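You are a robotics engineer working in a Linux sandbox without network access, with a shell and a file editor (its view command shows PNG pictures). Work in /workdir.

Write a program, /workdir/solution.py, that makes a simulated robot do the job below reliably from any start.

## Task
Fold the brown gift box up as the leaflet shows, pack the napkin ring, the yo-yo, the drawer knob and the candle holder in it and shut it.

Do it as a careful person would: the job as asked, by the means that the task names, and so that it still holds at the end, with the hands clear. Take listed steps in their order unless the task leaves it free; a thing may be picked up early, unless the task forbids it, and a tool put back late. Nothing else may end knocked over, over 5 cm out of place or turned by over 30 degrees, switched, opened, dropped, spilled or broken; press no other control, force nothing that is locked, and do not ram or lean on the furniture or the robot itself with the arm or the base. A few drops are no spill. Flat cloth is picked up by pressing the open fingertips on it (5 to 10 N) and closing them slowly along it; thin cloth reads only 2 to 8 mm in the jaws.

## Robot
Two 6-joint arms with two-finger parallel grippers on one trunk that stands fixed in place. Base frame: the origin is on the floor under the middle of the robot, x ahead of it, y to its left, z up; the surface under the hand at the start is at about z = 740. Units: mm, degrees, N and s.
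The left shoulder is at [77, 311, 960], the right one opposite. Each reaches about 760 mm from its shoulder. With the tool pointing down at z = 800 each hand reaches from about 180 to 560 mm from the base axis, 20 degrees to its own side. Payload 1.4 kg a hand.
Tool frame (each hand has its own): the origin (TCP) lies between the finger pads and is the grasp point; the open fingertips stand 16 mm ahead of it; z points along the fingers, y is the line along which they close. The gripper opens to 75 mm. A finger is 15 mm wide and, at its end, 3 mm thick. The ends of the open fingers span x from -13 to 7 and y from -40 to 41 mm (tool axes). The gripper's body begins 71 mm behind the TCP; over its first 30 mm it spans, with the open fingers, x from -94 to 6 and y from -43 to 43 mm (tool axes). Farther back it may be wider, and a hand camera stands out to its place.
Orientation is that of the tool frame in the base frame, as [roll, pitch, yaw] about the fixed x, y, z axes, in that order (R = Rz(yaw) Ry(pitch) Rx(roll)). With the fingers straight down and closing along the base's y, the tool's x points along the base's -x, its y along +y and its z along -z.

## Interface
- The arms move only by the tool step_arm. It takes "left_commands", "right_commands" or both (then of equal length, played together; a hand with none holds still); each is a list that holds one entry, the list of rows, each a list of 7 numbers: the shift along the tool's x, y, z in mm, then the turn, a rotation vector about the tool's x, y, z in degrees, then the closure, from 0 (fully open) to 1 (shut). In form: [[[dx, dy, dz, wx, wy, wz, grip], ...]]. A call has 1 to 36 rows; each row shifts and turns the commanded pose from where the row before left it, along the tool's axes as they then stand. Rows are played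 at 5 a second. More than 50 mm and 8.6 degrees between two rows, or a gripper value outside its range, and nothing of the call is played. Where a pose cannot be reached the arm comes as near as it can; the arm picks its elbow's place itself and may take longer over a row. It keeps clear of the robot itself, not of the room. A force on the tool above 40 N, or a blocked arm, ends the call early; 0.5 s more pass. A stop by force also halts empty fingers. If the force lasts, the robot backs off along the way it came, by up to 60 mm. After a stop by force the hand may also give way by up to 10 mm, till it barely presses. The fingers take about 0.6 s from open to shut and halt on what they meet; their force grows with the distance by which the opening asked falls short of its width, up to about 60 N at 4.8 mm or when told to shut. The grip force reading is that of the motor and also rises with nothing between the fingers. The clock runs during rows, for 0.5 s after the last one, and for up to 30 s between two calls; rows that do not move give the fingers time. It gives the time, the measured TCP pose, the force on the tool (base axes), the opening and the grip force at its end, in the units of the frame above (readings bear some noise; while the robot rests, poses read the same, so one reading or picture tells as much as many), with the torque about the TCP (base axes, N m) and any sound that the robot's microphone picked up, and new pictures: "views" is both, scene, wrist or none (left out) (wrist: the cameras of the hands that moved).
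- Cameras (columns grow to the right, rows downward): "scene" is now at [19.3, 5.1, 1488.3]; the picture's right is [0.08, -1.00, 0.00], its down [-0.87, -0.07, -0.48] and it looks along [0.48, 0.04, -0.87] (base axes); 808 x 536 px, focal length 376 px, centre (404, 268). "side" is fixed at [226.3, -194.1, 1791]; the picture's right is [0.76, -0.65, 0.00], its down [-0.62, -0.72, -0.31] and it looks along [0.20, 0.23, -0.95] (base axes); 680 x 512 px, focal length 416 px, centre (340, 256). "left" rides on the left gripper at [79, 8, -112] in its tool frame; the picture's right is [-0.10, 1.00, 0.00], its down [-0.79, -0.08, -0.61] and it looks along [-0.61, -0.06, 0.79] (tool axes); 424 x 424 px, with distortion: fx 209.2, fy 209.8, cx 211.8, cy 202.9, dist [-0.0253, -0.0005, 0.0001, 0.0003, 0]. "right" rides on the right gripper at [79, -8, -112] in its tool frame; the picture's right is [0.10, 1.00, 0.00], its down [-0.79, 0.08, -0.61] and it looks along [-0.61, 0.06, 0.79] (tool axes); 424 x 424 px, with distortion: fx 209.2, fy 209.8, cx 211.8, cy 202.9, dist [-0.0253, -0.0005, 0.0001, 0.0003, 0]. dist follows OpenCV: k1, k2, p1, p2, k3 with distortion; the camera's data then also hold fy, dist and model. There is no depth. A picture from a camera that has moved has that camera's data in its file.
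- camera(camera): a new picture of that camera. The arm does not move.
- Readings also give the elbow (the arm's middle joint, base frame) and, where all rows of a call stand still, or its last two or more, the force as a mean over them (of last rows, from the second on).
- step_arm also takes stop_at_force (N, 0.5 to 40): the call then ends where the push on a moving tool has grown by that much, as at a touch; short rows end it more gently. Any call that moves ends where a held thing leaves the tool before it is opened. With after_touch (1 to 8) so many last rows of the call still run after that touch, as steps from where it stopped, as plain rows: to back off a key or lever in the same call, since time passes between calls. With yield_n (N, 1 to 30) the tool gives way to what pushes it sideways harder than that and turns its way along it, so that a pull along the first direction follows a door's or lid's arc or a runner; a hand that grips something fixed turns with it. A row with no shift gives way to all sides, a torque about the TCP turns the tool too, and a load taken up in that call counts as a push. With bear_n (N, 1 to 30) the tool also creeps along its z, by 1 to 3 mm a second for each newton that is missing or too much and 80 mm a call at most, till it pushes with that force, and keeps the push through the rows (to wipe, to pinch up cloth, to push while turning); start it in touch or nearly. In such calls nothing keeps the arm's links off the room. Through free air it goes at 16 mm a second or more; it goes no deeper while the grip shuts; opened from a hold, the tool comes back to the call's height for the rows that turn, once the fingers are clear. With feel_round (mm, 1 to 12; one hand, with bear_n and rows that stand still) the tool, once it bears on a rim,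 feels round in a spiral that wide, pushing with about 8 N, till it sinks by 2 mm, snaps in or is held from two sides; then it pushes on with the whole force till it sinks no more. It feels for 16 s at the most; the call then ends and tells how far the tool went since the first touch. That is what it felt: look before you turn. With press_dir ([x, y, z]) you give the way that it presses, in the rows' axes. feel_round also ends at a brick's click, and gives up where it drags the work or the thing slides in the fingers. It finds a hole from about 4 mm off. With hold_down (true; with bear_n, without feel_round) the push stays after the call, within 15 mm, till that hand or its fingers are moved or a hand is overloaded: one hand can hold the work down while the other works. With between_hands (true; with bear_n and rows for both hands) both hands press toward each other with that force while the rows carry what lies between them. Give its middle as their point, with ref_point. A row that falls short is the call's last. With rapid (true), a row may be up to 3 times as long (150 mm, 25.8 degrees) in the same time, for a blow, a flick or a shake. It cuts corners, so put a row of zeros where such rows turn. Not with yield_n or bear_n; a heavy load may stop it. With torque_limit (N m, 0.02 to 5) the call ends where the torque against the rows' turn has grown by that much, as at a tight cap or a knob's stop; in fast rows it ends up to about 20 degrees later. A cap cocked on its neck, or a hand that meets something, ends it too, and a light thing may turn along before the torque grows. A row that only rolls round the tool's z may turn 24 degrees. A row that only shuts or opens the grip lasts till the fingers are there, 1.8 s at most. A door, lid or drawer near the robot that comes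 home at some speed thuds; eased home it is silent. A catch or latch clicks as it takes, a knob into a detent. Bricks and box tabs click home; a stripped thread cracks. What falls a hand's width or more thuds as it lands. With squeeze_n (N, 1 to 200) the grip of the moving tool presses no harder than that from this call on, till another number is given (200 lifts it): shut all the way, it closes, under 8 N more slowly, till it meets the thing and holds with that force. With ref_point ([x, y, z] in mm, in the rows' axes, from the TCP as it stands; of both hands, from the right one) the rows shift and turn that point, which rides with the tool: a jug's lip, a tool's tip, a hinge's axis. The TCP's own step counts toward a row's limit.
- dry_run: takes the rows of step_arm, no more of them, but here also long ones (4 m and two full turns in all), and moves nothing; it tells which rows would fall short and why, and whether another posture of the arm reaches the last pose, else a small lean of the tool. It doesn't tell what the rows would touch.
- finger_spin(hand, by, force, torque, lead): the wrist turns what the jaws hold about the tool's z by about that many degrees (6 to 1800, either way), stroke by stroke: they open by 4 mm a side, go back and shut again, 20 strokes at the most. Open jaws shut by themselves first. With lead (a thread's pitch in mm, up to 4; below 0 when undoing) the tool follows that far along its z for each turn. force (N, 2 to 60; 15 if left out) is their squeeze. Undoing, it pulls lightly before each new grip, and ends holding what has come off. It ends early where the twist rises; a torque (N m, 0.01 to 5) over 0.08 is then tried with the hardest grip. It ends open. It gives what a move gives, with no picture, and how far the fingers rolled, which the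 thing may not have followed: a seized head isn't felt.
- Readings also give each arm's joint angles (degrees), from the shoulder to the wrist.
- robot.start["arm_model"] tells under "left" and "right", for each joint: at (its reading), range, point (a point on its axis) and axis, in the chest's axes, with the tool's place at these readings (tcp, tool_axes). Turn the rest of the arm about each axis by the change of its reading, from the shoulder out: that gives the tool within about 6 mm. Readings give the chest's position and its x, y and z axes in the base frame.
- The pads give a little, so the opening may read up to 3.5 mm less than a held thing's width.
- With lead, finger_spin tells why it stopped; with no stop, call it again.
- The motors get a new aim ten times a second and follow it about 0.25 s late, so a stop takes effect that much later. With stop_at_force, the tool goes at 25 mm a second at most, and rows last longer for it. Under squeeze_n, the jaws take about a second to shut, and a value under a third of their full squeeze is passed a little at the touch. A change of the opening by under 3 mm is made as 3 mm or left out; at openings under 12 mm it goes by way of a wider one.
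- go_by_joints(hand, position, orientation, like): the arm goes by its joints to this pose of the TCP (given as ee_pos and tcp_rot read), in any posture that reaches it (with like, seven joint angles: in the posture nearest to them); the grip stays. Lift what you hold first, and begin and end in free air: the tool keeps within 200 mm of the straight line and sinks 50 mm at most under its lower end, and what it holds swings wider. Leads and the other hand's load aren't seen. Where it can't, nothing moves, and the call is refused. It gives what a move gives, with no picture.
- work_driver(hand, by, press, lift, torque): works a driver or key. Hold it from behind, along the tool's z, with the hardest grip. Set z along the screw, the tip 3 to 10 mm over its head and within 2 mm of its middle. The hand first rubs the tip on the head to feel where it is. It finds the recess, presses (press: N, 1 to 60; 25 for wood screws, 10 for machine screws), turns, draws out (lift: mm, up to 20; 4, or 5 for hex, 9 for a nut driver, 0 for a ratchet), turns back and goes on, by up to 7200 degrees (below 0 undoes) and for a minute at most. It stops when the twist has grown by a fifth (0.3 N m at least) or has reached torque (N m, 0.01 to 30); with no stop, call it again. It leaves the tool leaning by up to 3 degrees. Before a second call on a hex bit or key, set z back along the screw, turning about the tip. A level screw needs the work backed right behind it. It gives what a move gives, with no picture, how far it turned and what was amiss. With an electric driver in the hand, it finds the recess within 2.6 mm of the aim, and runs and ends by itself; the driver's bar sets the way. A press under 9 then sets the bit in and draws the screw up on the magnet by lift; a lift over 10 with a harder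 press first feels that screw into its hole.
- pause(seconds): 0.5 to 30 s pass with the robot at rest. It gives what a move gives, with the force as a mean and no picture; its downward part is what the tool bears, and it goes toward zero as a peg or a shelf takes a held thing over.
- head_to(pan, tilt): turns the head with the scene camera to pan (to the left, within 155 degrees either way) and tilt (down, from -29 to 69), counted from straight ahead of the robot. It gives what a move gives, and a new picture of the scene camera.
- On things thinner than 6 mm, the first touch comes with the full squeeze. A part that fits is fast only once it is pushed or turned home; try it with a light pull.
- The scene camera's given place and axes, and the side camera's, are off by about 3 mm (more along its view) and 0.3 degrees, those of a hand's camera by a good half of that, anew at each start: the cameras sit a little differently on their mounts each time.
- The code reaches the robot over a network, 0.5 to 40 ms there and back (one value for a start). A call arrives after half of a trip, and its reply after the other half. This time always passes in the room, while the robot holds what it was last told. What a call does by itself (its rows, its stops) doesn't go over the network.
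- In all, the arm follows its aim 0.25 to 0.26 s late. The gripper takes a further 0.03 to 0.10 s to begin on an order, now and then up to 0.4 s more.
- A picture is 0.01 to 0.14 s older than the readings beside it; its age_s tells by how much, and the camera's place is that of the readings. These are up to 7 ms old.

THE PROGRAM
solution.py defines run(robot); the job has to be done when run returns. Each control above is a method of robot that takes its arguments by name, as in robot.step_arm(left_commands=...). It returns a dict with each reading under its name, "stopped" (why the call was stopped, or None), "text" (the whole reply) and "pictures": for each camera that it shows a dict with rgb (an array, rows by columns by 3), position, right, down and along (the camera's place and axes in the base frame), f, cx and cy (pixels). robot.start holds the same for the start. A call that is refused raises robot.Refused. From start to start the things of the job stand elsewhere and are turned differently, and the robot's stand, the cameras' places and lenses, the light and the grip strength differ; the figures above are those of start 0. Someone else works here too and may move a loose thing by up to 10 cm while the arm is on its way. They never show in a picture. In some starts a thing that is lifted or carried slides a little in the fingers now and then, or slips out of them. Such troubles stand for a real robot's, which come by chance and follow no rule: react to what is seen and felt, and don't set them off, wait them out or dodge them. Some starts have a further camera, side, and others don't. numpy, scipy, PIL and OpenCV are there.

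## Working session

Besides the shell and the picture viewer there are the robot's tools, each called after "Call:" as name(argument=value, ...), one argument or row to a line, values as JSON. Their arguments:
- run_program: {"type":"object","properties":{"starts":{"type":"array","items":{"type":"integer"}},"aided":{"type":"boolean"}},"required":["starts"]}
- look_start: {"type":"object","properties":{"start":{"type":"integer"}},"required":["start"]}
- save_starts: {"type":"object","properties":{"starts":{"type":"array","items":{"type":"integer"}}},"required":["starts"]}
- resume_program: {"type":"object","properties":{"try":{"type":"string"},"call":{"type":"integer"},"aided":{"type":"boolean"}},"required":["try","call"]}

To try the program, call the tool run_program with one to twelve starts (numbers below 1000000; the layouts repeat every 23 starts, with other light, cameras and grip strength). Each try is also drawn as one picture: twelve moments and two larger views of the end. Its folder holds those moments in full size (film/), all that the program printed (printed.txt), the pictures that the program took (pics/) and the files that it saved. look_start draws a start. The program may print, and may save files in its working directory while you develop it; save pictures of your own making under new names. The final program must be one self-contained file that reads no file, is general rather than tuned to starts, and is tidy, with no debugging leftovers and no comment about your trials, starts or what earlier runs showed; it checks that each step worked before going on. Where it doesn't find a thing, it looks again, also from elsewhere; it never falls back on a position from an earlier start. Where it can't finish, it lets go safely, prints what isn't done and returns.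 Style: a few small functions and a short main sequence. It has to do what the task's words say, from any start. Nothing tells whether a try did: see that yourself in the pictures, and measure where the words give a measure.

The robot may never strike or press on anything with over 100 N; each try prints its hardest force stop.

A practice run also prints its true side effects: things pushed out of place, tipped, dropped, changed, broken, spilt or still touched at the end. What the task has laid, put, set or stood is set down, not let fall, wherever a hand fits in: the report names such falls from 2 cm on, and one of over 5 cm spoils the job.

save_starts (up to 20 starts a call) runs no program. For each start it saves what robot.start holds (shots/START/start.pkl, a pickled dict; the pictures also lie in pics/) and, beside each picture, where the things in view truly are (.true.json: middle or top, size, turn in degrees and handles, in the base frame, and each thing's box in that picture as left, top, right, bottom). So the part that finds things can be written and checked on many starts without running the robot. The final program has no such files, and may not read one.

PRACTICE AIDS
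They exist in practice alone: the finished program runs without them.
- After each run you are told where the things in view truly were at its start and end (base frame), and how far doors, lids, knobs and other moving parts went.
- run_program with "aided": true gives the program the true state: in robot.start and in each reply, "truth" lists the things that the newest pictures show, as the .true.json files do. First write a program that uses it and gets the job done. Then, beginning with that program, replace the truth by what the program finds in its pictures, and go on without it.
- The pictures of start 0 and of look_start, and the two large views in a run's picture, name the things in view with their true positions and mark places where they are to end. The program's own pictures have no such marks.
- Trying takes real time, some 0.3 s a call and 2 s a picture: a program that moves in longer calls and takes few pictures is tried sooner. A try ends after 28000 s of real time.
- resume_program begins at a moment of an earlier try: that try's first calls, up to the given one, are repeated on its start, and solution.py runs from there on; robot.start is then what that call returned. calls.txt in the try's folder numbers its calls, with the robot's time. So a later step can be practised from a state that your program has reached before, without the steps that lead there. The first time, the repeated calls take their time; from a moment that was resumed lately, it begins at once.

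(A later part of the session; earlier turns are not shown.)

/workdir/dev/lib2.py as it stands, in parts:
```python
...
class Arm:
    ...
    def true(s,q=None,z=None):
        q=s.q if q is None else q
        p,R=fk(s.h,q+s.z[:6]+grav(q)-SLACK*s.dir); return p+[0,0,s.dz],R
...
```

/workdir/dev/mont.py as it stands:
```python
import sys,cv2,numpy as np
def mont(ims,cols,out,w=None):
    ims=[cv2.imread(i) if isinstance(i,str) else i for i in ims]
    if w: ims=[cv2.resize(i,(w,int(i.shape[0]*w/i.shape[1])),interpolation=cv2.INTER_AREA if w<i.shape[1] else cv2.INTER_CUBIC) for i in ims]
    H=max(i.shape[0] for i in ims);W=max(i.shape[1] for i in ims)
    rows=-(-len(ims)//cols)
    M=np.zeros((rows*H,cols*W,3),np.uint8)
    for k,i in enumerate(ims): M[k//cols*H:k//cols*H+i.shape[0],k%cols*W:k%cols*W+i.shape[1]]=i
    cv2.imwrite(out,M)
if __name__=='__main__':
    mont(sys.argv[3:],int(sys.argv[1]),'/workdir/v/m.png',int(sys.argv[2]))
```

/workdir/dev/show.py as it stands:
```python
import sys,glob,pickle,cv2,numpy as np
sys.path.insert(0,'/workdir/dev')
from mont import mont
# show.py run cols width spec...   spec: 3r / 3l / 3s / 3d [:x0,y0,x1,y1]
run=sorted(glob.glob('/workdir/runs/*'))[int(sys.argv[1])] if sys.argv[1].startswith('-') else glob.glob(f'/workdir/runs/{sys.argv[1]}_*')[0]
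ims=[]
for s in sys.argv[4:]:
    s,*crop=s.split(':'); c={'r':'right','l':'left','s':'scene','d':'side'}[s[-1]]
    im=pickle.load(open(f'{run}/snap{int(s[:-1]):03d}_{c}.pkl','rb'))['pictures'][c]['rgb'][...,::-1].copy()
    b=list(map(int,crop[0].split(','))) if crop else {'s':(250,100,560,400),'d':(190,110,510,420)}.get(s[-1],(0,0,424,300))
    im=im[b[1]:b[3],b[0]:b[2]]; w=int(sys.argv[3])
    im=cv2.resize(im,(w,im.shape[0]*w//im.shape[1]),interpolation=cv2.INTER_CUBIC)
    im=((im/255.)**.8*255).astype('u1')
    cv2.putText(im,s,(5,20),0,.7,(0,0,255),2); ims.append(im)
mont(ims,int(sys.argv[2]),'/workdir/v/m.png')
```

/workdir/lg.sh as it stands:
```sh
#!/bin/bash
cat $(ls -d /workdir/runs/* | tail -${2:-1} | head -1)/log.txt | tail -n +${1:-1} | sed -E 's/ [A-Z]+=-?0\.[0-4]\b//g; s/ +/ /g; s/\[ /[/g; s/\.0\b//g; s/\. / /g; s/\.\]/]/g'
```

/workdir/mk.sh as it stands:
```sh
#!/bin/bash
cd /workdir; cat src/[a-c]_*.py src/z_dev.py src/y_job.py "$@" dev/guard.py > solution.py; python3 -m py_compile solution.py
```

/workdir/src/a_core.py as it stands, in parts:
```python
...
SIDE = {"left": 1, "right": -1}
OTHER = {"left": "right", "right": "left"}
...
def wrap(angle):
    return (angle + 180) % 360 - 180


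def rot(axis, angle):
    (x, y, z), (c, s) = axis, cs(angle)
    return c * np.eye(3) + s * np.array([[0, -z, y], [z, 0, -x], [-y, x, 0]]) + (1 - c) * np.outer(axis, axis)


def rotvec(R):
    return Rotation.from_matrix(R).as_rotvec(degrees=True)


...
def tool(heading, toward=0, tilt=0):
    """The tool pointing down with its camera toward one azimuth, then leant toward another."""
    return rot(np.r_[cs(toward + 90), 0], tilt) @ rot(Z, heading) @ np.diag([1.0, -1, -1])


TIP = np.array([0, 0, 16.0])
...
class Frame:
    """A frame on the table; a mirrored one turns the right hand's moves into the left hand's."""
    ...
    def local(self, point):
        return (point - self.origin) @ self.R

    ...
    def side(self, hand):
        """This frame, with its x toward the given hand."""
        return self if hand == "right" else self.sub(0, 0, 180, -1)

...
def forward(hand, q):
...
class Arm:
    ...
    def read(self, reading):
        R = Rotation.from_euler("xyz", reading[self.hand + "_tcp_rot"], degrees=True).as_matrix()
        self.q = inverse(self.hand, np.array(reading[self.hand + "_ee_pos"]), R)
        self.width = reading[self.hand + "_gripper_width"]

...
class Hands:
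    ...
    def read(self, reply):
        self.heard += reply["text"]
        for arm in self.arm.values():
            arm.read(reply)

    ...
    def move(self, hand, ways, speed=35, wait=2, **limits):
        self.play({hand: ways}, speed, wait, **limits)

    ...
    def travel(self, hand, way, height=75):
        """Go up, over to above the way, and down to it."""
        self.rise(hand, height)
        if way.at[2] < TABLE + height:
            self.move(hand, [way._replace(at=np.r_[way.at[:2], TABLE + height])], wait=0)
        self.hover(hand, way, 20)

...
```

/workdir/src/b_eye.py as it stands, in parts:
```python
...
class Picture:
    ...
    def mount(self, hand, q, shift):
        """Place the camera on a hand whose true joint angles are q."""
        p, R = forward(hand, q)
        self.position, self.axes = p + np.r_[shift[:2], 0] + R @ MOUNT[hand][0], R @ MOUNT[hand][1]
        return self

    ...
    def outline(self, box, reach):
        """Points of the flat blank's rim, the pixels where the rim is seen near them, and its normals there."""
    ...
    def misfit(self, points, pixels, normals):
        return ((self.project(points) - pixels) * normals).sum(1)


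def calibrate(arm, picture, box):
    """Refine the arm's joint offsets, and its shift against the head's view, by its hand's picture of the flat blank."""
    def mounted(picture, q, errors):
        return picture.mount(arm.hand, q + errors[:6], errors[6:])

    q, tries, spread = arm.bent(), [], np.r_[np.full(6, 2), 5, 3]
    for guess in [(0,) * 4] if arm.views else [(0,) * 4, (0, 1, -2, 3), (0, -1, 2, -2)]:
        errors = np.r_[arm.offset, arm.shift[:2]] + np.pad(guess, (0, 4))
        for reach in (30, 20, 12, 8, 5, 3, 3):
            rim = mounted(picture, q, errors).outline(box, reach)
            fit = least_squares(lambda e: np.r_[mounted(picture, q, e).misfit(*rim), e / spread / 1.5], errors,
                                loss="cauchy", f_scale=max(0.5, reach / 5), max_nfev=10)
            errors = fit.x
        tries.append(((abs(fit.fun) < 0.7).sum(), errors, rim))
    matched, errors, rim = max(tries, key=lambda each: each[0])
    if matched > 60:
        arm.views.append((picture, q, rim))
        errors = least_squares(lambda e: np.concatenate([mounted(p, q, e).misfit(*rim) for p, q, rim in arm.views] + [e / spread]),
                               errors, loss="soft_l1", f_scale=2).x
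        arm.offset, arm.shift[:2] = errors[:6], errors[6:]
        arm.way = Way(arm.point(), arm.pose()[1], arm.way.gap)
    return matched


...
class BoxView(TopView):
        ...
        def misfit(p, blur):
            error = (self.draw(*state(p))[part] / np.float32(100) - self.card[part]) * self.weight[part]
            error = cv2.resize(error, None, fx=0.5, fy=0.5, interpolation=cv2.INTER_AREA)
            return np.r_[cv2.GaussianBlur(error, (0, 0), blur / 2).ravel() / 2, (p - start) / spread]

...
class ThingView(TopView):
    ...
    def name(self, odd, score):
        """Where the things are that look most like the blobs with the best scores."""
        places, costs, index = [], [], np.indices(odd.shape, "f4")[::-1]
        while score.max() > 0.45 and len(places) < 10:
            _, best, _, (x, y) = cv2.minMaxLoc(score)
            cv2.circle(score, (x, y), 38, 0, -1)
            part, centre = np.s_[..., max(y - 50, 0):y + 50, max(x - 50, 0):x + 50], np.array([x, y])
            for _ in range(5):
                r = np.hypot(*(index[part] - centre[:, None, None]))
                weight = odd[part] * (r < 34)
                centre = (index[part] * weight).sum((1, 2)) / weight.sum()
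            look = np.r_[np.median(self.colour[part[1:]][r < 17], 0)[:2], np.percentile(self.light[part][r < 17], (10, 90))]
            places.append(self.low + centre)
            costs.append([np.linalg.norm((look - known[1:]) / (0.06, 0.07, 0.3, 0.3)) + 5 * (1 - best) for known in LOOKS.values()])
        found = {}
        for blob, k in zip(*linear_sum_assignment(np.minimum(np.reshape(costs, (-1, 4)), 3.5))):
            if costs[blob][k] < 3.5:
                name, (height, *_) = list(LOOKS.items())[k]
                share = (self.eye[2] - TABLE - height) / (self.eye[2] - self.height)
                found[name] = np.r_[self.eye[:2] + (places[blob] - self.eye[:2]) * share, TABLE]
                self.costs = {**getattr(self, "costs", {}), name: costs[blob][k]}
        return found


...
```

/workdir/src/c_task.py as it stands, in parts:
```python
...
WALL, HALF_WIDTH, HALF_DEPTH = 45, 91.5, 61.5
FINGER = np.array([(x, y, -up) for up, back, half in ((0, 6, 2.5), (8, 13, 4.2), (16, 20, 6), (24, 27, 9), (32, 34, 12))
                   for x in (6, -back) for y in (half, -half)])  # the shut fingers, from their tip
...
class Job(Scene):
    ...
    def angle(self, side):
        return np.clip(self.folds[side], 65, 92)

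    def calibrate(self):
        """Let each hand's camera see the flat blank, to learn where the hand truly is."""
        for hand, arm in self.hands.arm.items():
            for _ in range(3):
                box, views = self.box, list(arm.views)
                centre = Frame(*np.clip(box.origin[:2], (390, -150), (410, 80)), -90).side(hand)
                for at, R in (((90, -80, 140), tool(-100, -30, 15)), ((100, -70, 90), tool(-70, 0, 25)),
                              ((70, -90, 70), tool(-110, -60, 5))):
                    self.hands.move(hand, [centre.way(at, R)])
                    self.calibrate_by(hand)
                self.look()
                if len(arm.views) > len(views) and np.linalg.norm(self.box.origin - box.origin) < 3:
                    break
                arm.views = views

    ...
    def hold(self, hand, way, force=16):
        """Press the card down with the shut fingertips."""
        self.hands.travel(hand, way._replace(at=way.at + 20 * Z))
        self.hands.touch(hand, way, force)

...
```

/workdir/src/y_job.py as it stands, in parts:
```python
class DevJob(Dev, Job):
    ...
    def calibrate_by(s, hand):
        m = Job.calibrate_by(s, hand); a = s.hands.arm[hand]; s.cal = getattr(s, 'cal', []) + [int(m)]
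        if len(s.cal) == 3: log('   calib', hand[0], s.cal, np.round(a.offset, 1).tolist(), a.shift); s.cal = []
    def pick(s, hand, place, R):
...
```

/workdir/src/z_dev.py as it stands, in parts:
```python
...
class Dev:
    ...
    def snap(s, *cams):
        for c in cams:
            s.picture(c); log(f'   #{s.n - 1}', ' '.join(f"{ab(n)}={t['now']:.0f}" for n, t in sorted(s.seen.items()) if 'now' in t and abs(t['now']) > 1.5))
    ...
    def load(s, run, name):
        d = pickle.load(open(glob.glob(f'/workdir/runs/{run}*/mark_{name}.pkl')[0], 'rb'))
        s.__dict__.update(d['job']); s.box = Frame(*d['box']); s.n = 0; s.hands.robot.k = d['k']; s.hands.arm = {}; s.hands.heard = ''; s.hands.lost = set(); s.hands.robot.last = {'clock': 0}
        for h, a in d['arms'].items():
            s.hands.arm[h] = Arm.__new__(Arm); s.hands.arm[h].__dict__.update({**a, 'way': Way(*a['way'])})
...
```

View /workdir/start0/pics/000_scene.png

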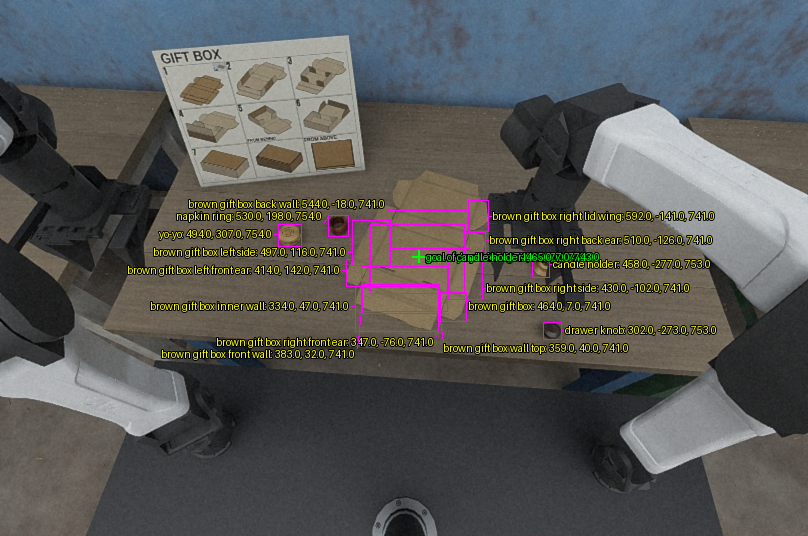

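```bash
cd /workdir && cat dev/guard.py; cat vr.sh; ls dev; ls runs | tail -8; ls runs/077_start2
```

```text
_run = run
def run(robot):
    try: _run(robot)
    except Failed as e:
        import traceback; log('FAILED', e, [f.name for f in traceback.extract_tb(e.__traceback__)][2:-1])
#!/bin/bash
mkdir -p /tmp/vr; cd /tmp/vr; python3 -c "
exec(open('/workdir/solution.py').read())
run(Virtual(${1:-3}))"; cat log.txt
calfit.pkl
e1.py
e10.py
e11.py
e2.py
e3.py
e4.py
e5.py
e6.py
e7.py
e8.py
e9.py
f1.py
f2.py
f3.py
f4.py
fake.py
g1.py
g2.py
gfit.py
gfit2.py
guard.py
kin.py
lay.py
leaf.pkl
leaf.py
lib0.py
lib1.py
lib2.py
mont.py
packopt.py
packopt2.py
pre.py
prim.py
scan.py
scanlib.py
show.py
t1.py
t10.py
t2.py
t3.py
t4.py
t5.py
t6.py
t7.py
t8.py
t9.py
top.py
v1.py
v2.py
v3.py
v4.py
v5.py
v6.py
v7.py
v8.py
v9.py
vdata.py
vis0.py
075_start13
075_start9
076_start2
077_start11
077_start19
077_start2
077_start4
077_start7
cal.pkl
calls.txt
film
film.png
log.txt
pics
printed.txt
snap000_scene.pkl
solution.py
```

```bash
cd /workdir && cat > dev/c1.py <<'EOF'
import pickle, glob, sys, numpy as np
exec(open('/workdir/src/a_core.py').read()); exec(open('/workdir/src/b_eye.py').read())
np.set_printoptions(precision=1, suppress=True, linewidth=200)
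out = {}
for f in sorted(glob.glob('/workdir/runs/077_*/cal.pkl')):
    D, sb, tb = pickle.load(open(f, 'rb')); true = Frame(*tb['centre'][:2], tb['yaw']); seen = Frame(*sb)
    print(f, 'bias', np.r_[seen.origin[:2] - true.origin[:2], wrap(seen.yaw - true.yaw)], tb['centre'], tb['yaw'])
    for hand in SIDE:
        views = [(tag, q, Picture(d)) for h, tag, q, d in D if h == hand]
        # rims by 6 offsets with the true box
        tag, q, P = views[0]; best = []
        def fit1(P, q, e0, reaches):
            e = e0.copy()
            for reach in reaches:
                rim = P.mount(hand, q + e, np.zeros(3)).outline(true, reach)
                if len(rim[0]) < 10: return 0, e, rim
                r = least_squares(lambda e: np.r_[P.mount(hand, q + e, np.zeros(3)).misfit(*rim), (e - e0) / 3], e, loss='cauchy', f_scale=max(.5, reach / 5), max_nfev=10); e = r.x
            return (abs(r.fun[:-6]) < .7).sum(), e, rim
        m, e0, rim = max((fit1(P, q, np.pad(np.array(g, float), (0, 2)), (30, 20, 12, 8, 5, 3, 3)) for g in [(0,) * 4, (0, 1, -2, 3), (0, -1, 2, -2)]), key=lambda t: t[0])
        res = []
        for tag, q, P in views:
            m, e, rim = fit1(P, q, e0, (20, 12, 8, 5, 3, 3))
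            p, R = forward(hand, q + e)
            J = np.array([(P.mount(hand, q + e + d, np.zeros(3)).misfit(*rim) - P.mount(hand, q + e, np.zeros(3)).misfit(*rim)) / .01 for d in np.eye(6) * .01]) if m else np.eye(6)
            T = np.array([((lambda p, R: p + R @ TIP)(*forward(hand, q + e + d)) - p - R @ TIP) / .01 for d in np.eye(6) * .01])
            sd = np.sqrt(np.diag(T.T @ np.linalg.inv(J @ J.T + 1e-3 * np.eye(6)) @ T))
            res.append((tag, q, P.data, rim, m, p, R, sd))
            print('  ', hand[0], tag, m, e, 'sd', sd)
        out[f, hand] = res, sb, (*true.origin[:2], true.yaw)
pickle.dump(out, open('/tmp/c1.pkl', 'wb'))
EOF
time python3 dev/c1.py | head -58
```

```text
/workdir/runs/077_start11/cal.pkl bias [-8.5 -1.   0.6] [311.0, -63.0, 741.0] -62.0
   l cal 165 [-0.3  1.4 -1.4  1.5  1.4 -4.4] sd [0.6 0.6 0.6]
   l cal 158 [-0.7  1.6 -1.9  1.9  0.9 -5.3] sd [0.4 0.2 0.5]
   l cal 107 [-0.5  1.3 -1.9  2.5  1.6 -4.3] sd [0.6 0.7 0.7]
   l extra 141 [ 0.2  1.6 -3.6  3.8  1.5 -4. ] sd [0.4 0.3 0.7]
   l extra 116 [-0.2  2.4 -4.5  4.1  1.  -4.2] sd [0.6 0.9 0.3]
   l extra 120 [-0.7  1.  -1.4  1.2  1.2 -5.5] sd [0.3 0.5 0.4]
   l val 126 [-0.4  1.3 -2.4  2.2  0.9 -4.5] sd [0.2 0.2 0.4]
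   l val 121 [-0.2  1.6 -2.9  2.8  0.8 -4.9] sd [0.2 0.1 0.3]
   l val 125 [-0.6  1.6 -2.1  2.3  1.3 -4.8] sd [0.4 0.2 0.4]
   l val 99 [ 0.3  0.9 -2.4  2.5  1.5 -3.3] sd [0.5 0.2 0.7]
   l val 73 [-0.5  2.  -2.2  0.7  0.9 -5.1] sd [0.7 0.6 1.1]
   l val 70 [-0.2  1.7 -3.2  3.6  0.3 -5. ] sd [0.5 0.4 0.5]
   l val 156 [-0.6  1.3 -2.2  2.1  1.6 -5.1] sd [0.2 0.3 0.4]
   r cal 160 [ 0.5  0.7 -0.7  0.3  1.9  0.8] sd [0.4 0.6 0.6]
   r cal 114 [ 0.6  0.4 -1.1  0.8  2.3  0.5] sd [0.4 0.3 1. ]
   r cal 97 [ 0.4  0.9 -1.3  1.4  2.3  1. ] sd [0.5 0.8 1.2]
   r extra 110 [ 0.2  0.7 -1.8  1.6  1.9  0.2] sd [1.1 1.  1.4]
   r extra 101 [-0.   0.6 -0.7  0.3  1.5  0.1] sd [1.2 2.4 3.2]
   r extra 102 [-1.   1.6 -1.4 -0.6  0.9 -1.1] sd [0.5 0.5 0.5]
   r val 135 [ 0.7  0.4 -1.8  1.7  2.1  1.2] sd [0.3 0.2 0.8]
   r val 136 [ 0.5 -0.3 -0.7  0.6  1.8  0.7] sd [0.6 0.5 1. ]
   r val 120 [ 1.   0.3 -0.6  0.3  2.6  1.4] sd [0.8 0.4 0.7]
   r val 72 [ 0.5  1.1 -2.5  1.6  1.6 -0.1] sd [1.4 1.4 1.7]
   r val 132 [ 0.7  0.4 -1.5  1.3  2.4  1. ] sd [0.5 0.3 0.7]
   r val 106 [ 0.5  0.8 -1.7  1.4  2.6  0.7] sd [0.4 0.6 0.4]
   r val 107 [ 0.6  1.1 -2.   1.5  2.8  1.2] sd [0.3 0.4 0.4]
/workdir/runs/077_start19/cal.pkl bias [-3.7 -1.4  0. ] [347.0, -32.0, 741.0] -79.0
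   l cal 168 [-0.2 -0.3 -0.5  1.   1.4  0.7] sd [0.7 0.6 0.7]
   l cal 150 [-0.9  0.1 -0.9  1.2  0.8 -0.3] sd [0.8 0.2 0.6]
   l cal 107 [-0.3 -0.7  0.   1.   1.4  0.6] sd [1.2 1.6 2.3]
   l extra 147 [-0.6  0.4 -1.5  1.9  0.6 -0. ] sd [0.3 0.2 0.5]
   l extra 127 [ 0.2  0.2 -2.   2.7  1.4  1.3] sd [0.4 1.  0.3]
   l extra 165 [-0.5 -0.4 -0.6  0.7  1.  -0.3] sd [0.5 0.4 0.5]
   l val 128 [-0.6 -0.1 -1.2  1.6  1.   0.5] sd [0.4 0.2 0.4]
   l val 122 [-0.6  0.4 -1.8  2.3  0.8 -0.3] sd [0.6 0.1 0.5]
   l val 124 [-0.4 -0.3 -0.6  1.4  1.4  0.4] sd [0.3 0.2 0.3]
   l val 107 [-0.6  0.5 -1.5  1.5  0.2  0.6] sd [0.5 0.1 0.6]
   l val 75 [-0.6  0.3 -1.5  1.3  0.5 -0.5] sd [1.1 1.  0.9]
   l val 56 [-0.9  0.8 -1.1  1.1  0.2  0.5] sd [2.2 0.3 0.9]
   l val 130 [-0.4 -0.  -1.5  1.6  1.4 -0.1] sd [0.5 0.4 0.4]
   r cal 159 [-1.5  3.9 -3.9  4.  -0.6 -3.9] sd [0.4 0.8 1. ]
   r cal 140 [-1.5  4.1 -4.9  5.1 -0.9 -4.3] sd [0.4 0.2 0.6]
   r cal 99 [-1.8  3.4 -4.6  5.6 -0.3 -4.1] sd [0.3 0.6 0.8]
   r extra 129 [-0.8  4.4 -7.2  7.2 -0.9 -3.6] sd [0.8 0.5 1.1]
   r extra 108 [-1.2  3.  -4.7  5.3 -0.5 -3.8] sd [0.4 1.2 1.1]
   r extra 151 [-2.4  3.1 -3.8  4.  -1.1 -5.2] sd [0.4 0.2 0.3]
   r val 129 [-0.6  3.  -4.4  4.9 -0.7 -2.6] sd [0.3 0.3 0.8]
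   r val 134 [-0.4  2.  -4.   5.1 -0.5 -2.7] sd [0.6 0.7 1.1]
   r val 121 [-1.   4.6 -4.5  4.  -0.5 -3.5] sd [0.5 0.3 1. ]
   r val 96 [-0.5  3.8 -7.   7.1 -0.9 -3.7] sd [1.4 1.3 1.6]
   r val 108 [-0.7  3.6 -5.6  6.  -0.4 -3.2] sd [1.1 0.3 1.2]
   r val 130 [-1.7  3.1 -4.8  5.7 -0.4 -4.2] sd [0.2 0.4 0.2]
   r val 86 [-1.9  3.1 -4.7  5.3 -0.1 -4.2] sd [0.5 0.6 0.3]
/workdir/runs/077_start2/cal.pkl bias [0.4 5.3 0.4] [397.0, -61.0, 741.0] -101.0
   l cal 177 [-0.4  1.8 -2.5  1.2 -0.2 -5.8] sd [0.4 0.7 0.8]
   l cal 169 [-0.5  1.5 -2.1  0.7 -0.7 -6. ] sd [0.3 0.2 0.5]
   l cal 149 [-0.6  1.8 -3.   2.2 -0.  -6.1] sd [0.2 0.4 0.4]Exception ignored on flushing sys.stdout:
BrokenPipeError: [Errno 32] Broken pipe

real	0m11.443s
user	0m11.391s
sys	0m0.236s
```

```bash
cd /workdir && python3 dev/c1.py > /tmp/c1.txt; grep bias /tmp/c1.txt; cat > dev/c2.py <<'EOF'
import pickle, numpy as np
exec(open('/workdir/src/a_core.py').read()); exec(open('/workdir/src/b_eye.py').read())
np.set_printoptions(precision=1, suppress=True, linewidth=200)
out = pickle.load(open('/tmp/c1.pkl', 'rb'))
def scheme(idx, sh, w, yaw=1e-3, off=2, show=False):
    E = []; S = []; A = []
    for (f, hand), (res, sb, tb) in out.items():
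        seen, true = Frame(*sb), Frame(*tb); V = []
        for i in idx:
            tag, q, d, rim, m, *_ = res[i]; V.append((Picture(d) if 0 else None, q, d, (true.local(rim[0]), *rim[1:])))
        Ps = []
        for _, q, d, rim in V:
            P = Picture.__new__(Picture); P.data = d; Ps.append((P, q, rim))
        spread = np.r_[np.full(6, off), sh[0], sh[1], yaw]
        def r(e):
            b = Frame(*sb[:2], sb[2] + e[8])
            return np.concatenate([w * P.mount(hand, q + e[:6], e[6:8]).misfit(rim[0] @ b.R.T + b.origin, *rim[1:]) for P, q, rim in Ps] + [e / spread])
        e = least_squares(r, np.zeros(9), x_scale=spread).x if 0 else least_squares(lambda u: r(u * spread), np.zeros(9), loss='soft_l1', f_scale=2).x * spread
        err = []
        for tag, q, d, rim, m, p, R, sd in res:
            if tag == 'val' and sd.max() < 1.3:
                pm, Rm = forward(hand, q + e[:6]); err.append(seen.local(pm + Rm @ TIP + np.r_[e[6:8], 0]) - true.local(p + R @ TIP)); A.append(np.linalg.norm(rotvec(Rm.T @ R)))
        err = np.array(err); E += list(err); S.append(e[6:8] - (seen.origin - true.origin)[:2])
        if show: print(f[-20:-8], hand[0], e, 'mean', err.mean(0), 'sd', err.std(0))
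    E = np.array(E); print(idx, sh, w, yaw, off, 'rms', np.sqrt((E ** 2).mean(0)), 'max', abs(E).max(0), 'shift err', np.sqrt((np.array(S) ** 2).mean(0)), 'ang', np.round(np.mean(A), 2))
for idx in ([0, 1, 2], [0, 1, 2, 3, 5], [0, 1, 3], [1, 2, 3, 5]):
    for sh in ((1e-3, 1e-3), (5, 3)):
        for w in (1, .3, .1, .04): scheme(idx, sh, w)
EOF
time python3 dev/c2.py
```

```text
/workdir/runs/077_start11/cal.pkl bias [-8.5 -1.   0.6] [311.0, -63.0, 741.0] -62.0
/workdir/runs/077_start19/cal.pkl bias [-3.7 -1.4  0. ] [347.0, -32.0, 741.0] -79.0
/workdir/runs/077_start2/cal.pkl bias [0.4 5.3 0.4] [397.0, -61.0, 741.0] -101.0
/workdir/runs/077_start4/cal.pkl bias [0.5 2.3 0.5] [392.0, -94.0, 741.0] -83.0
/workdir/runs/077_start7/cal.pkl bias [-9.  -3.4  0.4] [462.0, -139.0, 741.0] -79.0
[0, 1, 2] (0.001, 0.001) 1 0.001 2 rms [4.3 2.1 9.1] max [13.9  6.5 60.7] shift err [5.8 3.1] ang 1.45
[0, 1, 2] (0.001, 0.001) 0.3 0.001 2 rms [4.2 2.1 8.9] max [13.6  5.9 59.3] shift err [5.8 3.1] ang 1.42
[0, 1, 2] (0.001, 0.001) 0.1 0.001 2 rms [4.1 2.2 8.7] max [13.3  6.  57.3] shift err [5.8 3.1] ang 1.35
[0, 1, 2] (0.001, 0.001) 0.04 0.001 2 rms [3.7 3.2 8.6] max [13.2  8.2 56.2] shift err [5.8 3.1] ang 1.58
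[0, 1, 2] (5, 3) 1 0.001 2 rms [3.3 2.7 8.9] max [12.5  7.4 61.1] shift err [12.   7.1] ang 1.51
[0, 1, 2] (5, 3) 0.3 0.001 2 rms [3.1 2.3 8.7] max [12.5  5.3 59.8] shift err [11.   3.8] ang 1.46
[0, 1, 2] (5, 3) 0.1 0.001 2 rms [3.  1.8 8.5] max [12.8  4.6 58. ] shift err [7.3 2.7] ang 1.37
[0, 1, 2] (5, 3) 0.04 0.001 2 rms [3.3 2.6 8.5] max [13.   7.1 56.4] shift err [5.5 2.8] ang 1.52
[0, 1, 2, 3, 5] (0.001, 0.001) 1 0.001 2 rms [3.3 1.9 9. ] max [12.9  5.  61.6] shift err [5.8 3.1] ang 1.28
[0, 1, 2, 3, 5] (0.001, 0.001) 0.3 0.001 2 rms [3.3 2.  9. ] max [13.   5.6 61.6] shift err [5.8 3.1] ang 1.29
[0, 1, 2, 3, 5] (0.001, 0.001) 0.1 0.001 2 rms [3.2 2.4 8.8] max [13.2  6.2 60.4] shift err [5.8 3.1] ang 1.24
[0, 1, 2, 3, 5] (0.001, 0.001) 0.04 0.001 2 rms [3.1 3.6 8.6] max [13.4  8.5 58.6] shift err [5.8 3.1] ang 1.37
[0, 1, 2, 3, 5] (5, 3) 1 0.001 2 rms [2.4 1.6 9. ] max [12.4  5.4 62.5] shift err [12.6  6.8] ang 1.35
[0, 1, 2, 3, 5] (5, 3) 0.3 0.001 2 rms [2.5 1.6 8.9] max [13.   4.8 61.4] shift err [12.2  6.1] ang 1.36
[0, 1, 2, 3, 5] (5, 3) 0.1 0.001 2 rms [2.5 1.5 8.7] max [13.2  4.  60.3] shift err [10.1  3. ] ang 1.28
[0, 1, 2, 3, 5] (5, 3) 0.04 0.001 2 rms [2.6 2.  8.5] max [13.4  5.5 58.7] shift err [7.  2.7] ang 1.27
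[0, 1, 3] (0.001, 0.001) 1 0.001 2 rms [3.7 3.  8.9] max [14.  9. 60.] shift err [5.8 3.1] ang 1.33
[0, 1, 3] (0.001, 0.001) 0.3 0.001 2 rms [3.8 2.7 8.8] max [13.9  8.6 59.8] shift err [5.8 3.1] ang 1.36
[0, 1, 3] (0.001, 0.001) 0.1 0.001 2 rms [3.8 3.3 8.5] max [13.9  9.1 57.9] shift err [5.8 3.1] ang 1.45
[0, 1, 3] (0.001, 0.001) 0.04 0.001 2 rms [3.8 4.1 8.2] max [13.8  9.8 55.9] shift err [5.8 3.1] ang 1.71
[0, 1, 3] (5, 3) 1 0.001 2 rms [2.2 1.9 8.8] max [11.5  6.4 61. ] shift err [13.5  6.3] ang 1.35
[0, 1, 3] (5, 3) 0.3 0.001 2 rms [2.3 1.6 8.7] max [12.1  5.4 60.1] shift err [12.4  4.9] ang 1.31
[0, 1, 3] (5, 3) 0.1 0.001 2 rms [2.6 1.3 8.4] max [13.7  3.5 57.7] shift err [8.4 2.7] ang 1.23
[0, 1, 3] (5, 3) 0.04 0.001 2 rms [3.3 3.1 8.2] max [13.8  7.5 55.8] shift err [5.4 2.8] ang 1.59
[1, 2, 3, 5] (0.001, 0.001) 1 0.001 2 rms [3.4 1.8 9.2] max [13.1  5.  62. ] shift err [5.8 3.1] ang 1.33
[1, 2, 3, 5] (0.001, 0.001) 0.3 0.001 2 rms [3.3 2.  9.2] max [13.2  5.2 62.3] shift err [5.8 3.1] ang 1.35
[1, 2, 3, 5] (0.001, 0.001) 0.1 0.001 2 rms [3.2 2.4 9. ] max [13.4  5.7 61.3] shift err [5.8 3.1] ang 1.24
[1, 2, 3, 5] (0.001, 0.001) 0.04 0.001 2 rms [3.1 3.7 8.7] max [13.5  8.8 59.3] shift err [5.8 3.1] ang 1.38
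[1, 2, 3, 5] (5, 3) 1 0.001 2 rms [2.4 1.8 9.1] max [12.4  6.  63.3] shift err [13.   7.1] ang 1.4
[1, 2, 3, 5] (5, 3) 0.3 0.001 2 rms [2.4 1.8 9.1] max [12.6  5.1 62.9] shift err [12.6  5.9] ang 1.39
[1, 2, 3, 5] (5, 3) 0.1 0.001 2 rms [2.4 1.6 8.9] max [13.   4.4 61.7] shift err [10.2  3. ] ang 1.29
[1, 2, 3, 5] (5, 3) 0.04 0.001 2 rms [2.6 2.2 8.7] max [13.4  5.8 59.5] shift err [6.9 2.8] ang 1.28
real	0m14.766s
user	0m16.378s
sys	0m0.084s
```

```bash
cd /workdir && python3 - <<'EOF'
s=open('dev/c2.py').read()
s=s.replace("if tag == 'val' and sd.max() < 1.3:", "if tag == 'val' and sd.max() < 1.3 and m > 80 and abs((forward(hand, q + e[:6])[0] - p)[2]) < 10:")
s=s[:s.index('for idx in ([0')]
open('dev/c2.py','w').write(s)
EOF
cat > /tmp/c3.py <<'EOF'
exec(open('/workdir/dev/c2.py').read())
scheme([0,1,2,3,5],(5,3),.1,show=True)
for idx in ([0, 1, 2], [0, 1, 2, 3, 5], [0, 1, 3], [0,1,2,3]):
    for sh in ((1e-3, 1e-3), (5, 3)):
        for w in (.3, .1): scheme(idx, sh, w)
for w in (.3,.15): scheme([0,1,2,3],(5,3),w,.4); scheme([0,1,2,3],(5,3),w,off=3)
EOF
python3 /tmp/c3.py
```

```text
/077_start11 l [ 0.5 -0.4  0.8  1.2  1.3 -3.3  4.  -0.6  0. ] mean [-0.1 -0.1 -0.1] sd [0.5 0.4 1.3]
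/077_start11 r [ 0.6 -0.3  0.7  0.2  1.6  0.1  2.7 -0.3 -0. ] mean [ 1.4  1.6 -2. ] sd [1.6 0.9 1.3]
/077_start19 l [ 0.5 -0.5 -0.5  1.3  1.6  1.2  0.7  1.5  0. ] mean [ 0.8 -1.4  0. ] sd [0.9 0.8 0.6]
/077_start19 r [-0.2  0.3  0.3  3.3 -0.6 -2.7 15.5 -1.3 -0. ] mean [-0.8 -0.  -0.3] sd [1.4 1.7 1.5]
s/077_start2 l [ 0.   0.2 -0.5  1.1 -0.6 -5.2 10.1  3.2  0. ] mean [-1.3 -0.  -0.9] sd [0.7 0.7 1.2]
s/077_start2 r [ 1.3  0.1 -1.1  0.1  1.1  2.5  6.4 -1.1 -0. ] mean [-1.4  1.7  0.9] sd [0.8 1.  2. ]
s/077_start4 l [-0.3  0.8 -0.6  2.3  1.4  0.3  7.7  4.3  0. ] mean [-2.3  0.  -0.1] sd [0.1 0.7 2.9]
s/077_start4 r [-0.3 -0.4  0.1 -0.5 -2.3  1.4  5.1 -3.  -0. ] mean [-0.8 -0.4 -0.6] sd [0.8 0.4 2.1]
s/077_start7 l [ 1.4 -0.6  0.7 -1.2  4.  -3.7 -6.1 -3.9 -0. ] mean [-2.1 -0.8 -1. ] sd [0.2 1.  0.7]
s/077_start7 r [ -0.1  -0.7  -0.5  -2.5  -0.1  -3.9 -20.5  -1.8  -0. ] mean [0.2 0.3 0.2] sd [0.7 0.8 1.2]
[0, 1, 2, 3, 5] (5, 3) 0.1 0.001 2 rms [1.5 1.3 1.8] max [3.4 3.4 4.6] shift err [10.1  3. ] ang 0.89
[0, 1, 2] (0.001, 0.001) 0.3 0.001 2 rms [3.8 2.1 3.1] max [13.2  5.9  8.5] shift err [5.8 3.1] ang 1.04
[0, 1, 2] (0.001, 0.001) 0.1 0.001 2 rms [3.6 2.2 3.3] max [12.5  6.   8.3] shift err [5.8 3.1] ang 0.98
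[0, 1, 2] (5, 3) 0.3 0.001 2 rms [2.4 2.3 2.2] max [7.1 5.3 4.3] shift err [11.   3.8] ang 1.09
[0, 1, 2] (5, 3) 0.1 0.001 2 rms [2.2 1.8 2.4] max [4.8 4.6 6.6] shift err [7.3 2.7] ang 1.01
[0, 1, 2, 3, 5] (0.001, 0.001) 0.3 0.001 2 rms [2.7 1.9 2.3] max [8.3 5.6 6.5] shift err [5.8 3.1] ang 0.89
[0, 1, 2, 3, 5] (0.001, 0.001) 0.1 0.001 2 rms [2.6 2.3 2.2] max [8.3 6.2 5.5] shift err [5.8 3.1] ang 0.84
[0, 1, 2, 3, 5] (5, 3) 0.3 0.001 2 rms [1.5 1.4 1.7] max [3.5 4.8 4.3] shift err [12.2  6.1] ang 0.96
[0, 1, 2, 3, 5] (5, 3) 0.1 0.001 2 rms [1.5 1.3 1.8] max [3.4 3.4 4.6] shift err [10.1  3. ] ang 0.89
[0, 1, 3] (0.001, 0.001) 0.3 0.001 2 rms [3.3 2.7 2.5] max [13.4  8.6  6.8] shift err [5.8 3.1] ang 0.97
[0, 1, 3] (0.001, 0.001) 0.1 0.001 2 rms [3.3 3.3 2.3] max [13.3  9.1  5.6] shift err [5.8 3.1] ang 1.1
[0, 1, 3] (5, 3) 0.3 0.001 2 rms [1.3 1.6 1.7] max [3.6 5.4 4. ] shift err [12.4  4.9] ang 0.92
[0, 1, 3] (5, 3) 0.1 0.001 2 rms [1.5 1.1 1.8] max [4.  3.2 5. ] shift err [8.4 2.7] ang 0.86
[0, 1, 2, 3] (0.001, 0.001) 0.3 0.001 2 rms [3.3 2.3 2.5] max [12.9  7.8  7.3] shift err [5.8 3.1] ang 1.08
[0, 1, 2, 3] (0.001, 0.001) 0.1 0.001 2 rms [3.3 2.7 2.3] max [12.9  8.1  6.1] shift err [5.8 3.1] ang 1.06
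[0, 1, 2, 3] (5, 3) 0.3 0.001 2 rms [2.  1.7 1.8] max [5.3 4.5 4.1] shift err [12.3  5.4] ang 1.12
[0, 1, 2, 3] (5, 3) 0.1 0.001 2 rms [1.9 1.4 1.7] max [4.6 3.2 4.5] shift err [10.   2.8] ang 1.03
[0, 1, 2, 3] (5, 3) 0.3 0.4 2 rms [1.9 1.7 1.8] max [4.9 4.2 4.2] shift err [11.4  3.8] ang 1.12
[0, 1, 2, 3] (5, 3) 0.3 0.001 3 rms [2.  1.7 1.8] max [5.4 4.5 4. ] shift err [12.3  5.6] ang 1.13
[0, 1, 2, 3] (5, 3) 0.15 0.4 2 rms [1.9 1.5 1.7] max [4.3 3.3 4.5] shift err [10.5  3. ] ang 1.08
[0, 1, 2, 3] (5, 3) 0.15 0.001 3 rms [2.  1.5 1.7] max [4.8 3.8 4. ] shift err [11.1  3.5] ang 1.07
```

```bash
cd /workdir && cat runs/076_start2/log.txt | sed -E 's/ +/ /g' | cut -c1-260 | tail -52
```

```text
 #14 [398. -56. 259.] (0.1 0.1 0.0) [CH NR DK Y]
121s c84 park yo-yo
 picked l [517. 116.] true [515. 100.] tilt 10 w50
 #16 [397. -56. 259.] (-0.2 0.0 -0.0) [CH NR Y DK]
152s c104 slide
 #17 [372. -96. 265.] (-0.5 -0.4 -0.2) [CH NR Y DK]
 calib l [185, 147, 142] [-1.4, 0.5, -0.8, 1.3, -0.9, -6.5] [ 4. -2. 1.]
 #21 [372. -96. 265.] (-0.4 -0.3 -0.3) [CH NR Y DK]
 calib r [171, 171, 118] [-0.4, -1.7, 2.6, -2.3, 0.0, 1.2] [10. 6. -1.]
 #25 [372. -96. 265.] (-0.3 -0.4 -0.2) [CH NR Y DK]
MARK lay_out call 141
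217s c141 crease_side left
 #26 [370. -95. 264.] (-0.5 0.0 -0.2) LS=19 [CH NR Y DK]
258s c157 crease_side right
 #27 [370. -94. 264.] (-1.3 -0.7 -0.3) RS=16/11 [CH NR Y DK]
298s c173 fold_side left
 #28 [370. -94. 264.] (-1.5 -0.7 -0.4) LS=83 [CH NR DK Y]
347s c203 fold_side right
 #29 [370. -94. 264.] (-1.0 -0.5 -0.4) RS=76/75 [CH NR Y DK]
MARK raise_sides call 229
392s c229 fold_ears left
 #30 [367. -93. 265.] (-1.3 -0.3 0.1) LS=72 LBE=4 LFE=91/84 [CH NR Y DK]
446s c247 fold_ears left
 hover error l [ 4. -1. 3.]
 #31 [367. -93. 265.] (-1.3 -0.6 0.1) LS=70 LBE=85 LFE=89/84 [CH NR Y DK]
482s c260 fold_ears right
 #32 [368. -90. 266.] (-0.9 -1.2 -0.0) RS=66/64 RBE=3/4 RFE=87/83 [CH NR Y DK]
538s c279 fold_ears right
 #33 [368. -90. 267.] (-1.2 -0.4 0.3) RS=67/64 RBE=87/91 RFE=88/83 [CH NR Y DK]
575s c293 crease_end 1
 #34 [366. -88. 266.] (-0.5 0.1 -0.3) BW=18/18 [CH NR Y DK]
MARK turn_ears_in call 305
603s c305 carry
 #35 [ 451. -108. 257.] (1.0 0.6 -0.1) [CH NR Y DK]
625s c317 crease_end -1
 #36 [ 449. -104. 258.] (0.9 0.1 0.0) FW=22/22 [CH NR Y DK]
655s c330 roll_front
664 r pinch<hold_side [90. 13. 16.] e [-2. -2. -1.] F [-1. 1. -0.] w2.1 
666 r hold_side<roll_front [89. 17. 18.] e [-2. 2. 1.] F [ 2. -2. 15.] w2.1 
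 hover error l [5. 1. 2.]
674 l roll_front<act [ -52. -153. 7.] e [ 3. -11. -5.] F [-2. -5. 2.] w0.0 
681 l roll_front<act [-53. -51. 87.] e [2. 5. 3.] F [-2. -5. 1.] w0.0 
687 l roll_front<act [-53. -34. 19.] e [ 2. -0. -4.] F [1. 6. 3.] w52.6 
 TEXT ['roll_front', 'act'] ['stopped in row 4 (left hand): the held thing left the tool; the commanded pose is now the measured one']
689 l roll_front<act [-49. -44. 19.] e [ 6. -1. 1.] F [-1. -1. 2.] w20.1 STOP
 TROUBLE an arm was stopped
690 l let_go<recover [-49. -54. 18.] e [-1. 0. -0.] F [-3. -4. 0.] w20.2 
697 l let_go<recover [-63. -57. 63.] e [ 5. -3. -2.] F [ 1. 1. -1.] w32.2 
698 r let_go<recover [90. 15. 16.] e [-2. -0. 0.] F [ 2. -4. 2.] w2.1 
701 r let_go<recover [93. 7. 62.] e [ 3. -0. -3.] F [ 1. 0. -1.] w15.1 
 #37 [453. -98. 257.] (0.7 0.0 0.1) FW=51/50 WT=85/42 IW=94/44 [CH NR Y DK]
FAILED the front wall would not fold ['script', 'lock_front']
```

```bash
cd /workdir && python3 - <<'EOF'
import re
s=open('src/b_eye.py').read()
s=s.replace("""        errors = least_squares(lambda e: np.concatenate([mounted(p, q, e).misfit(*rim) for p, q, rim in arm.views] + [e / spread]),
                               errors, loss="soft_l1", f_scale=2).x""","""        errors = least_squares(lambda e: np.concatenate([mounted(p, q, e).misfit(*rim) / 10 for p, q, rim in arm.views]
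                                                        + [e / spread]), errors, loss="soft_l1", f_scale=2).x""")
s=s.replace("""                self.costs = {**getattr(self, "costs", {}), name: costs[blob][k]}\n""","")
open('src/b_eye.py','w').write(s)
s=open('src/c_task.py').read()
s=s.replace("""((90, -80, 140), tool(-100, -30, 15)), ((100, -70, 90), tool(-70, 0, 25)),
                              ((70, -90, 70), tool(-110, -60, 5))):""","""((90, -80, 140), tool(-100, -30, 15)), ((100, -70, 90), tool(-70, 0, 25)),
                              ((100, 60, 100), tool(-60, 0, 40)), ((60, -20, 100), tool(-10, -90, 20))):""")
open('src/c_task.py','w').write(s)
s=open('src/y_job.py').read()
s=s.replace("len(s.cal) == 3","len(s.cal) == 4")
open('src/y_job.py','w').write(s)
EOF
ls runs/076_start2/pics | grep side | head -2
cat > dev/f2.py <<'EOF'
def run(robot):
    j = DevJob(robot); j.load('076', 'raise_sides'); H = j.hands; H.quiet = False
    hand = 'left'
    j.hold(OTHER[hand], j.box.side(OTHER[hand]).way((25, 0, 3), tool(-90, 0, 25)))
    frame, lean = j.box.side(hand), rot(Y, 93 - j.angle(hand + " side")); R = rot(Y, 25) @ tool(-90, -90, 6)
    hull = FINGER @ R.T
    def way(angle, off=0, lift=0):
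        turn, share = lean @ rot(Z, angle), np.clip(angle / 85, 0, 1)
        height, ahead = 20 + 9 * share, -turn @ X
        off += 1.5 + (hull[hull @ lean @ Z < 46 - height] @ ahead).max()
        at = (HALF_WIDTH, 58.2, 1.5 + lift) + turn @ (off, 38, height)
        return frame.way(at, R, 0, np.clip(angle / 50, 0, 2.5) * ahead * (lift == 0))
    H.travel(hand, way(-10, 12, 4)); j.snap('left')
    for a0 in range(-10, 160, 30):
        H.move(hand, [way(a) for a in range(a0, a0 + 31, 10)], 6); j.snap('left')
EOF
./mk.sh dev/f2.py
```

```text
000_side.json
000_side.png
```

Call:
resume_program(
  try="076_start2",
  call=229,
  aided=true,
)

```text
start 2: the program ran to its end; ended at 419 s after 20 calls; force stops 0; side effects: gift box is still touched; gift box left side is still touched; picture: runs/078_start2/film.png
truly, at the start (base frame, mm): brown gift box middle [397.0, -61.0, 741.0], turned -101.0 degrees; napkin ring middle [423.0, 174.0, 754.0], turned -96.0 degrees; brown gift box inside top [399.0, -61.0, 743.0], turned -101.0 degrees; yo-yo middle [515.0, 100.0, 754.0], turned -94.0 degrees; drawer knob middle [543.0, -315.0, 753.0], turned -135.0 degrees; candle holder middle [448.0, -270.0, 753.0], turned 28.0 degrees; brown gift box left front ear middle [334.0, 67.0, 741.0], turned to -0.0 degrees (shut 90.0, open 0.0)
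truly, at the end (base frame, mm): brown gift box middle [367.0, -98.0, 741.0], turned -95.0 degrees; napkin ring middle [438.0, 279.0, 754.0], turned -97.0 degrees; brown gift box inside top [369.0, -98.0, 743.0], turned -95.0 degrees; yo-yo middle [363.0, 281.0, 754.0], turned -73.0 degrees; drawer knob middle [408.0, -456.0, 753.0], turned -134.0 degrees; candle holder middle [322.0, -450.0, 753.0], turned 29.0 degrees; brown gift box left side middle [375.0, -6.0, 764.0], turned to 89.2 degrees (shut 90.0, open 0.0); brown gift box left back ear middle [457.0, -16.0, 764.0], turned to 8.3 degrees (shut 90.0, open 0.0); brown gift box right side middle [360.0, -195.0, 763.0], turned to 74.6 degrees (shut 90.0, open 0.0); brown gift box front wall middle [283.0, -91.0, 742.0], turned to 0.2 degrees (shut 90.0, open 0.0); brown gift box back wall middle [451.0, -104.0, 741.0], turned to 0.1 degrees (shut 90.0, open 0.0); brown gift box right front ear middle [273.0, -188.0, 763.0], turned to -0.7 degrees (shut 90.0, open 0.0); brown gift box wall top middle [257.0, -89.0, 742.0], turned to -0.0 degrees (shut 90.0, open 0.0); brown gift box left front ear middle [288.0, 1.0, 764.0], turned to -0.7 degrees (shut 90.0, open 0.0); brown gift box right back ear middle [443.0, -202.0, 763.0], turned to -0.8 degrees (shut 90.0, open 0.0); brown gift box inner wall middle [232.0, -87.0, 742.0], turned to -0.0 degrees (shut 90.0, open 0.0)
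truly, parts that move: brown gift box left front ear turns from 90 (shut) to 0 (open) degrees: -0 at the start, -11.2 to 0.3 on the way, -0.7 at the end; brown gift box left side turns from 90 (shut) to 0 (open) degrees: 0 at the start, -0.1 to 139.9 on the way, 89.2 at the end; brown gift box right side turns from 90 (shut) to 0 (open) degrees: 0 at the start, -0.1 to 137.8 on the way, 74.6 at the end; brown gift box right front ear turns from 90 (shut) to 0 (open) degrees: -0 at the start, -6.5 to 0.2 on the way, -0.7 at the end; brown gift box right back ear turns from 90 (shut) to 0 (open) degrees: 0 at the start, -6.5 to 0.4 on the way, -0.8 at the end; brown gift box right lid wing turns from 90 (shut) to 0 (open) degrees: 0 at the start, 0 to 1.5 on the way, 1.4 at the end; brown gift box front wall turns from 90 (shut) to 0 (open) degrees: -0 at the start, -0 to 1.8 on the way, 0.2 at the end; brown gift box wall top turns from 90 (shut) to 0 (open) degrees: -0 at the start, -0 to -0 on the way, -0 at the end
```

```bash
cd /workdir && ./lg.sh; python3 dev/show.py -1 3 420 0l 1l 2l 3l 4l 5l
```

```text
 height r -1.2
 #0 LS=81 RS=75
408 l run<run [-93 96 24] e [-5 -0 -1] F [-4 -5 0] w0 
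 #1 LBE=11 LS=88 RS=75
410 l run<run [-85 91 24] e [-12 2 -6] F [-1 7 -0] w0 
 #2 LBE=21 LS=96 RS=75
412 l run<run [-84 90 25] e [-22 16 -11] F [-3 9 -2] w0 
 #3 LBE=21 LS=96 RS=75
414 l run<run [-86 79 27] e [-29 23 -10] F [-3 9 -2] w0 
 #4 LBE=21 LS=96 RS=75
417 l run<run [-87 65 27] e [-25 27 -9] F [-2 9 -0] w0 
 #5 LBE=8 LS=105 RS=75
419 l run<run [-94 22 23] e [-16 -1 -11] F [1 3 -1] w0 
 #6 LBE=8 LS=89 RS=75
```

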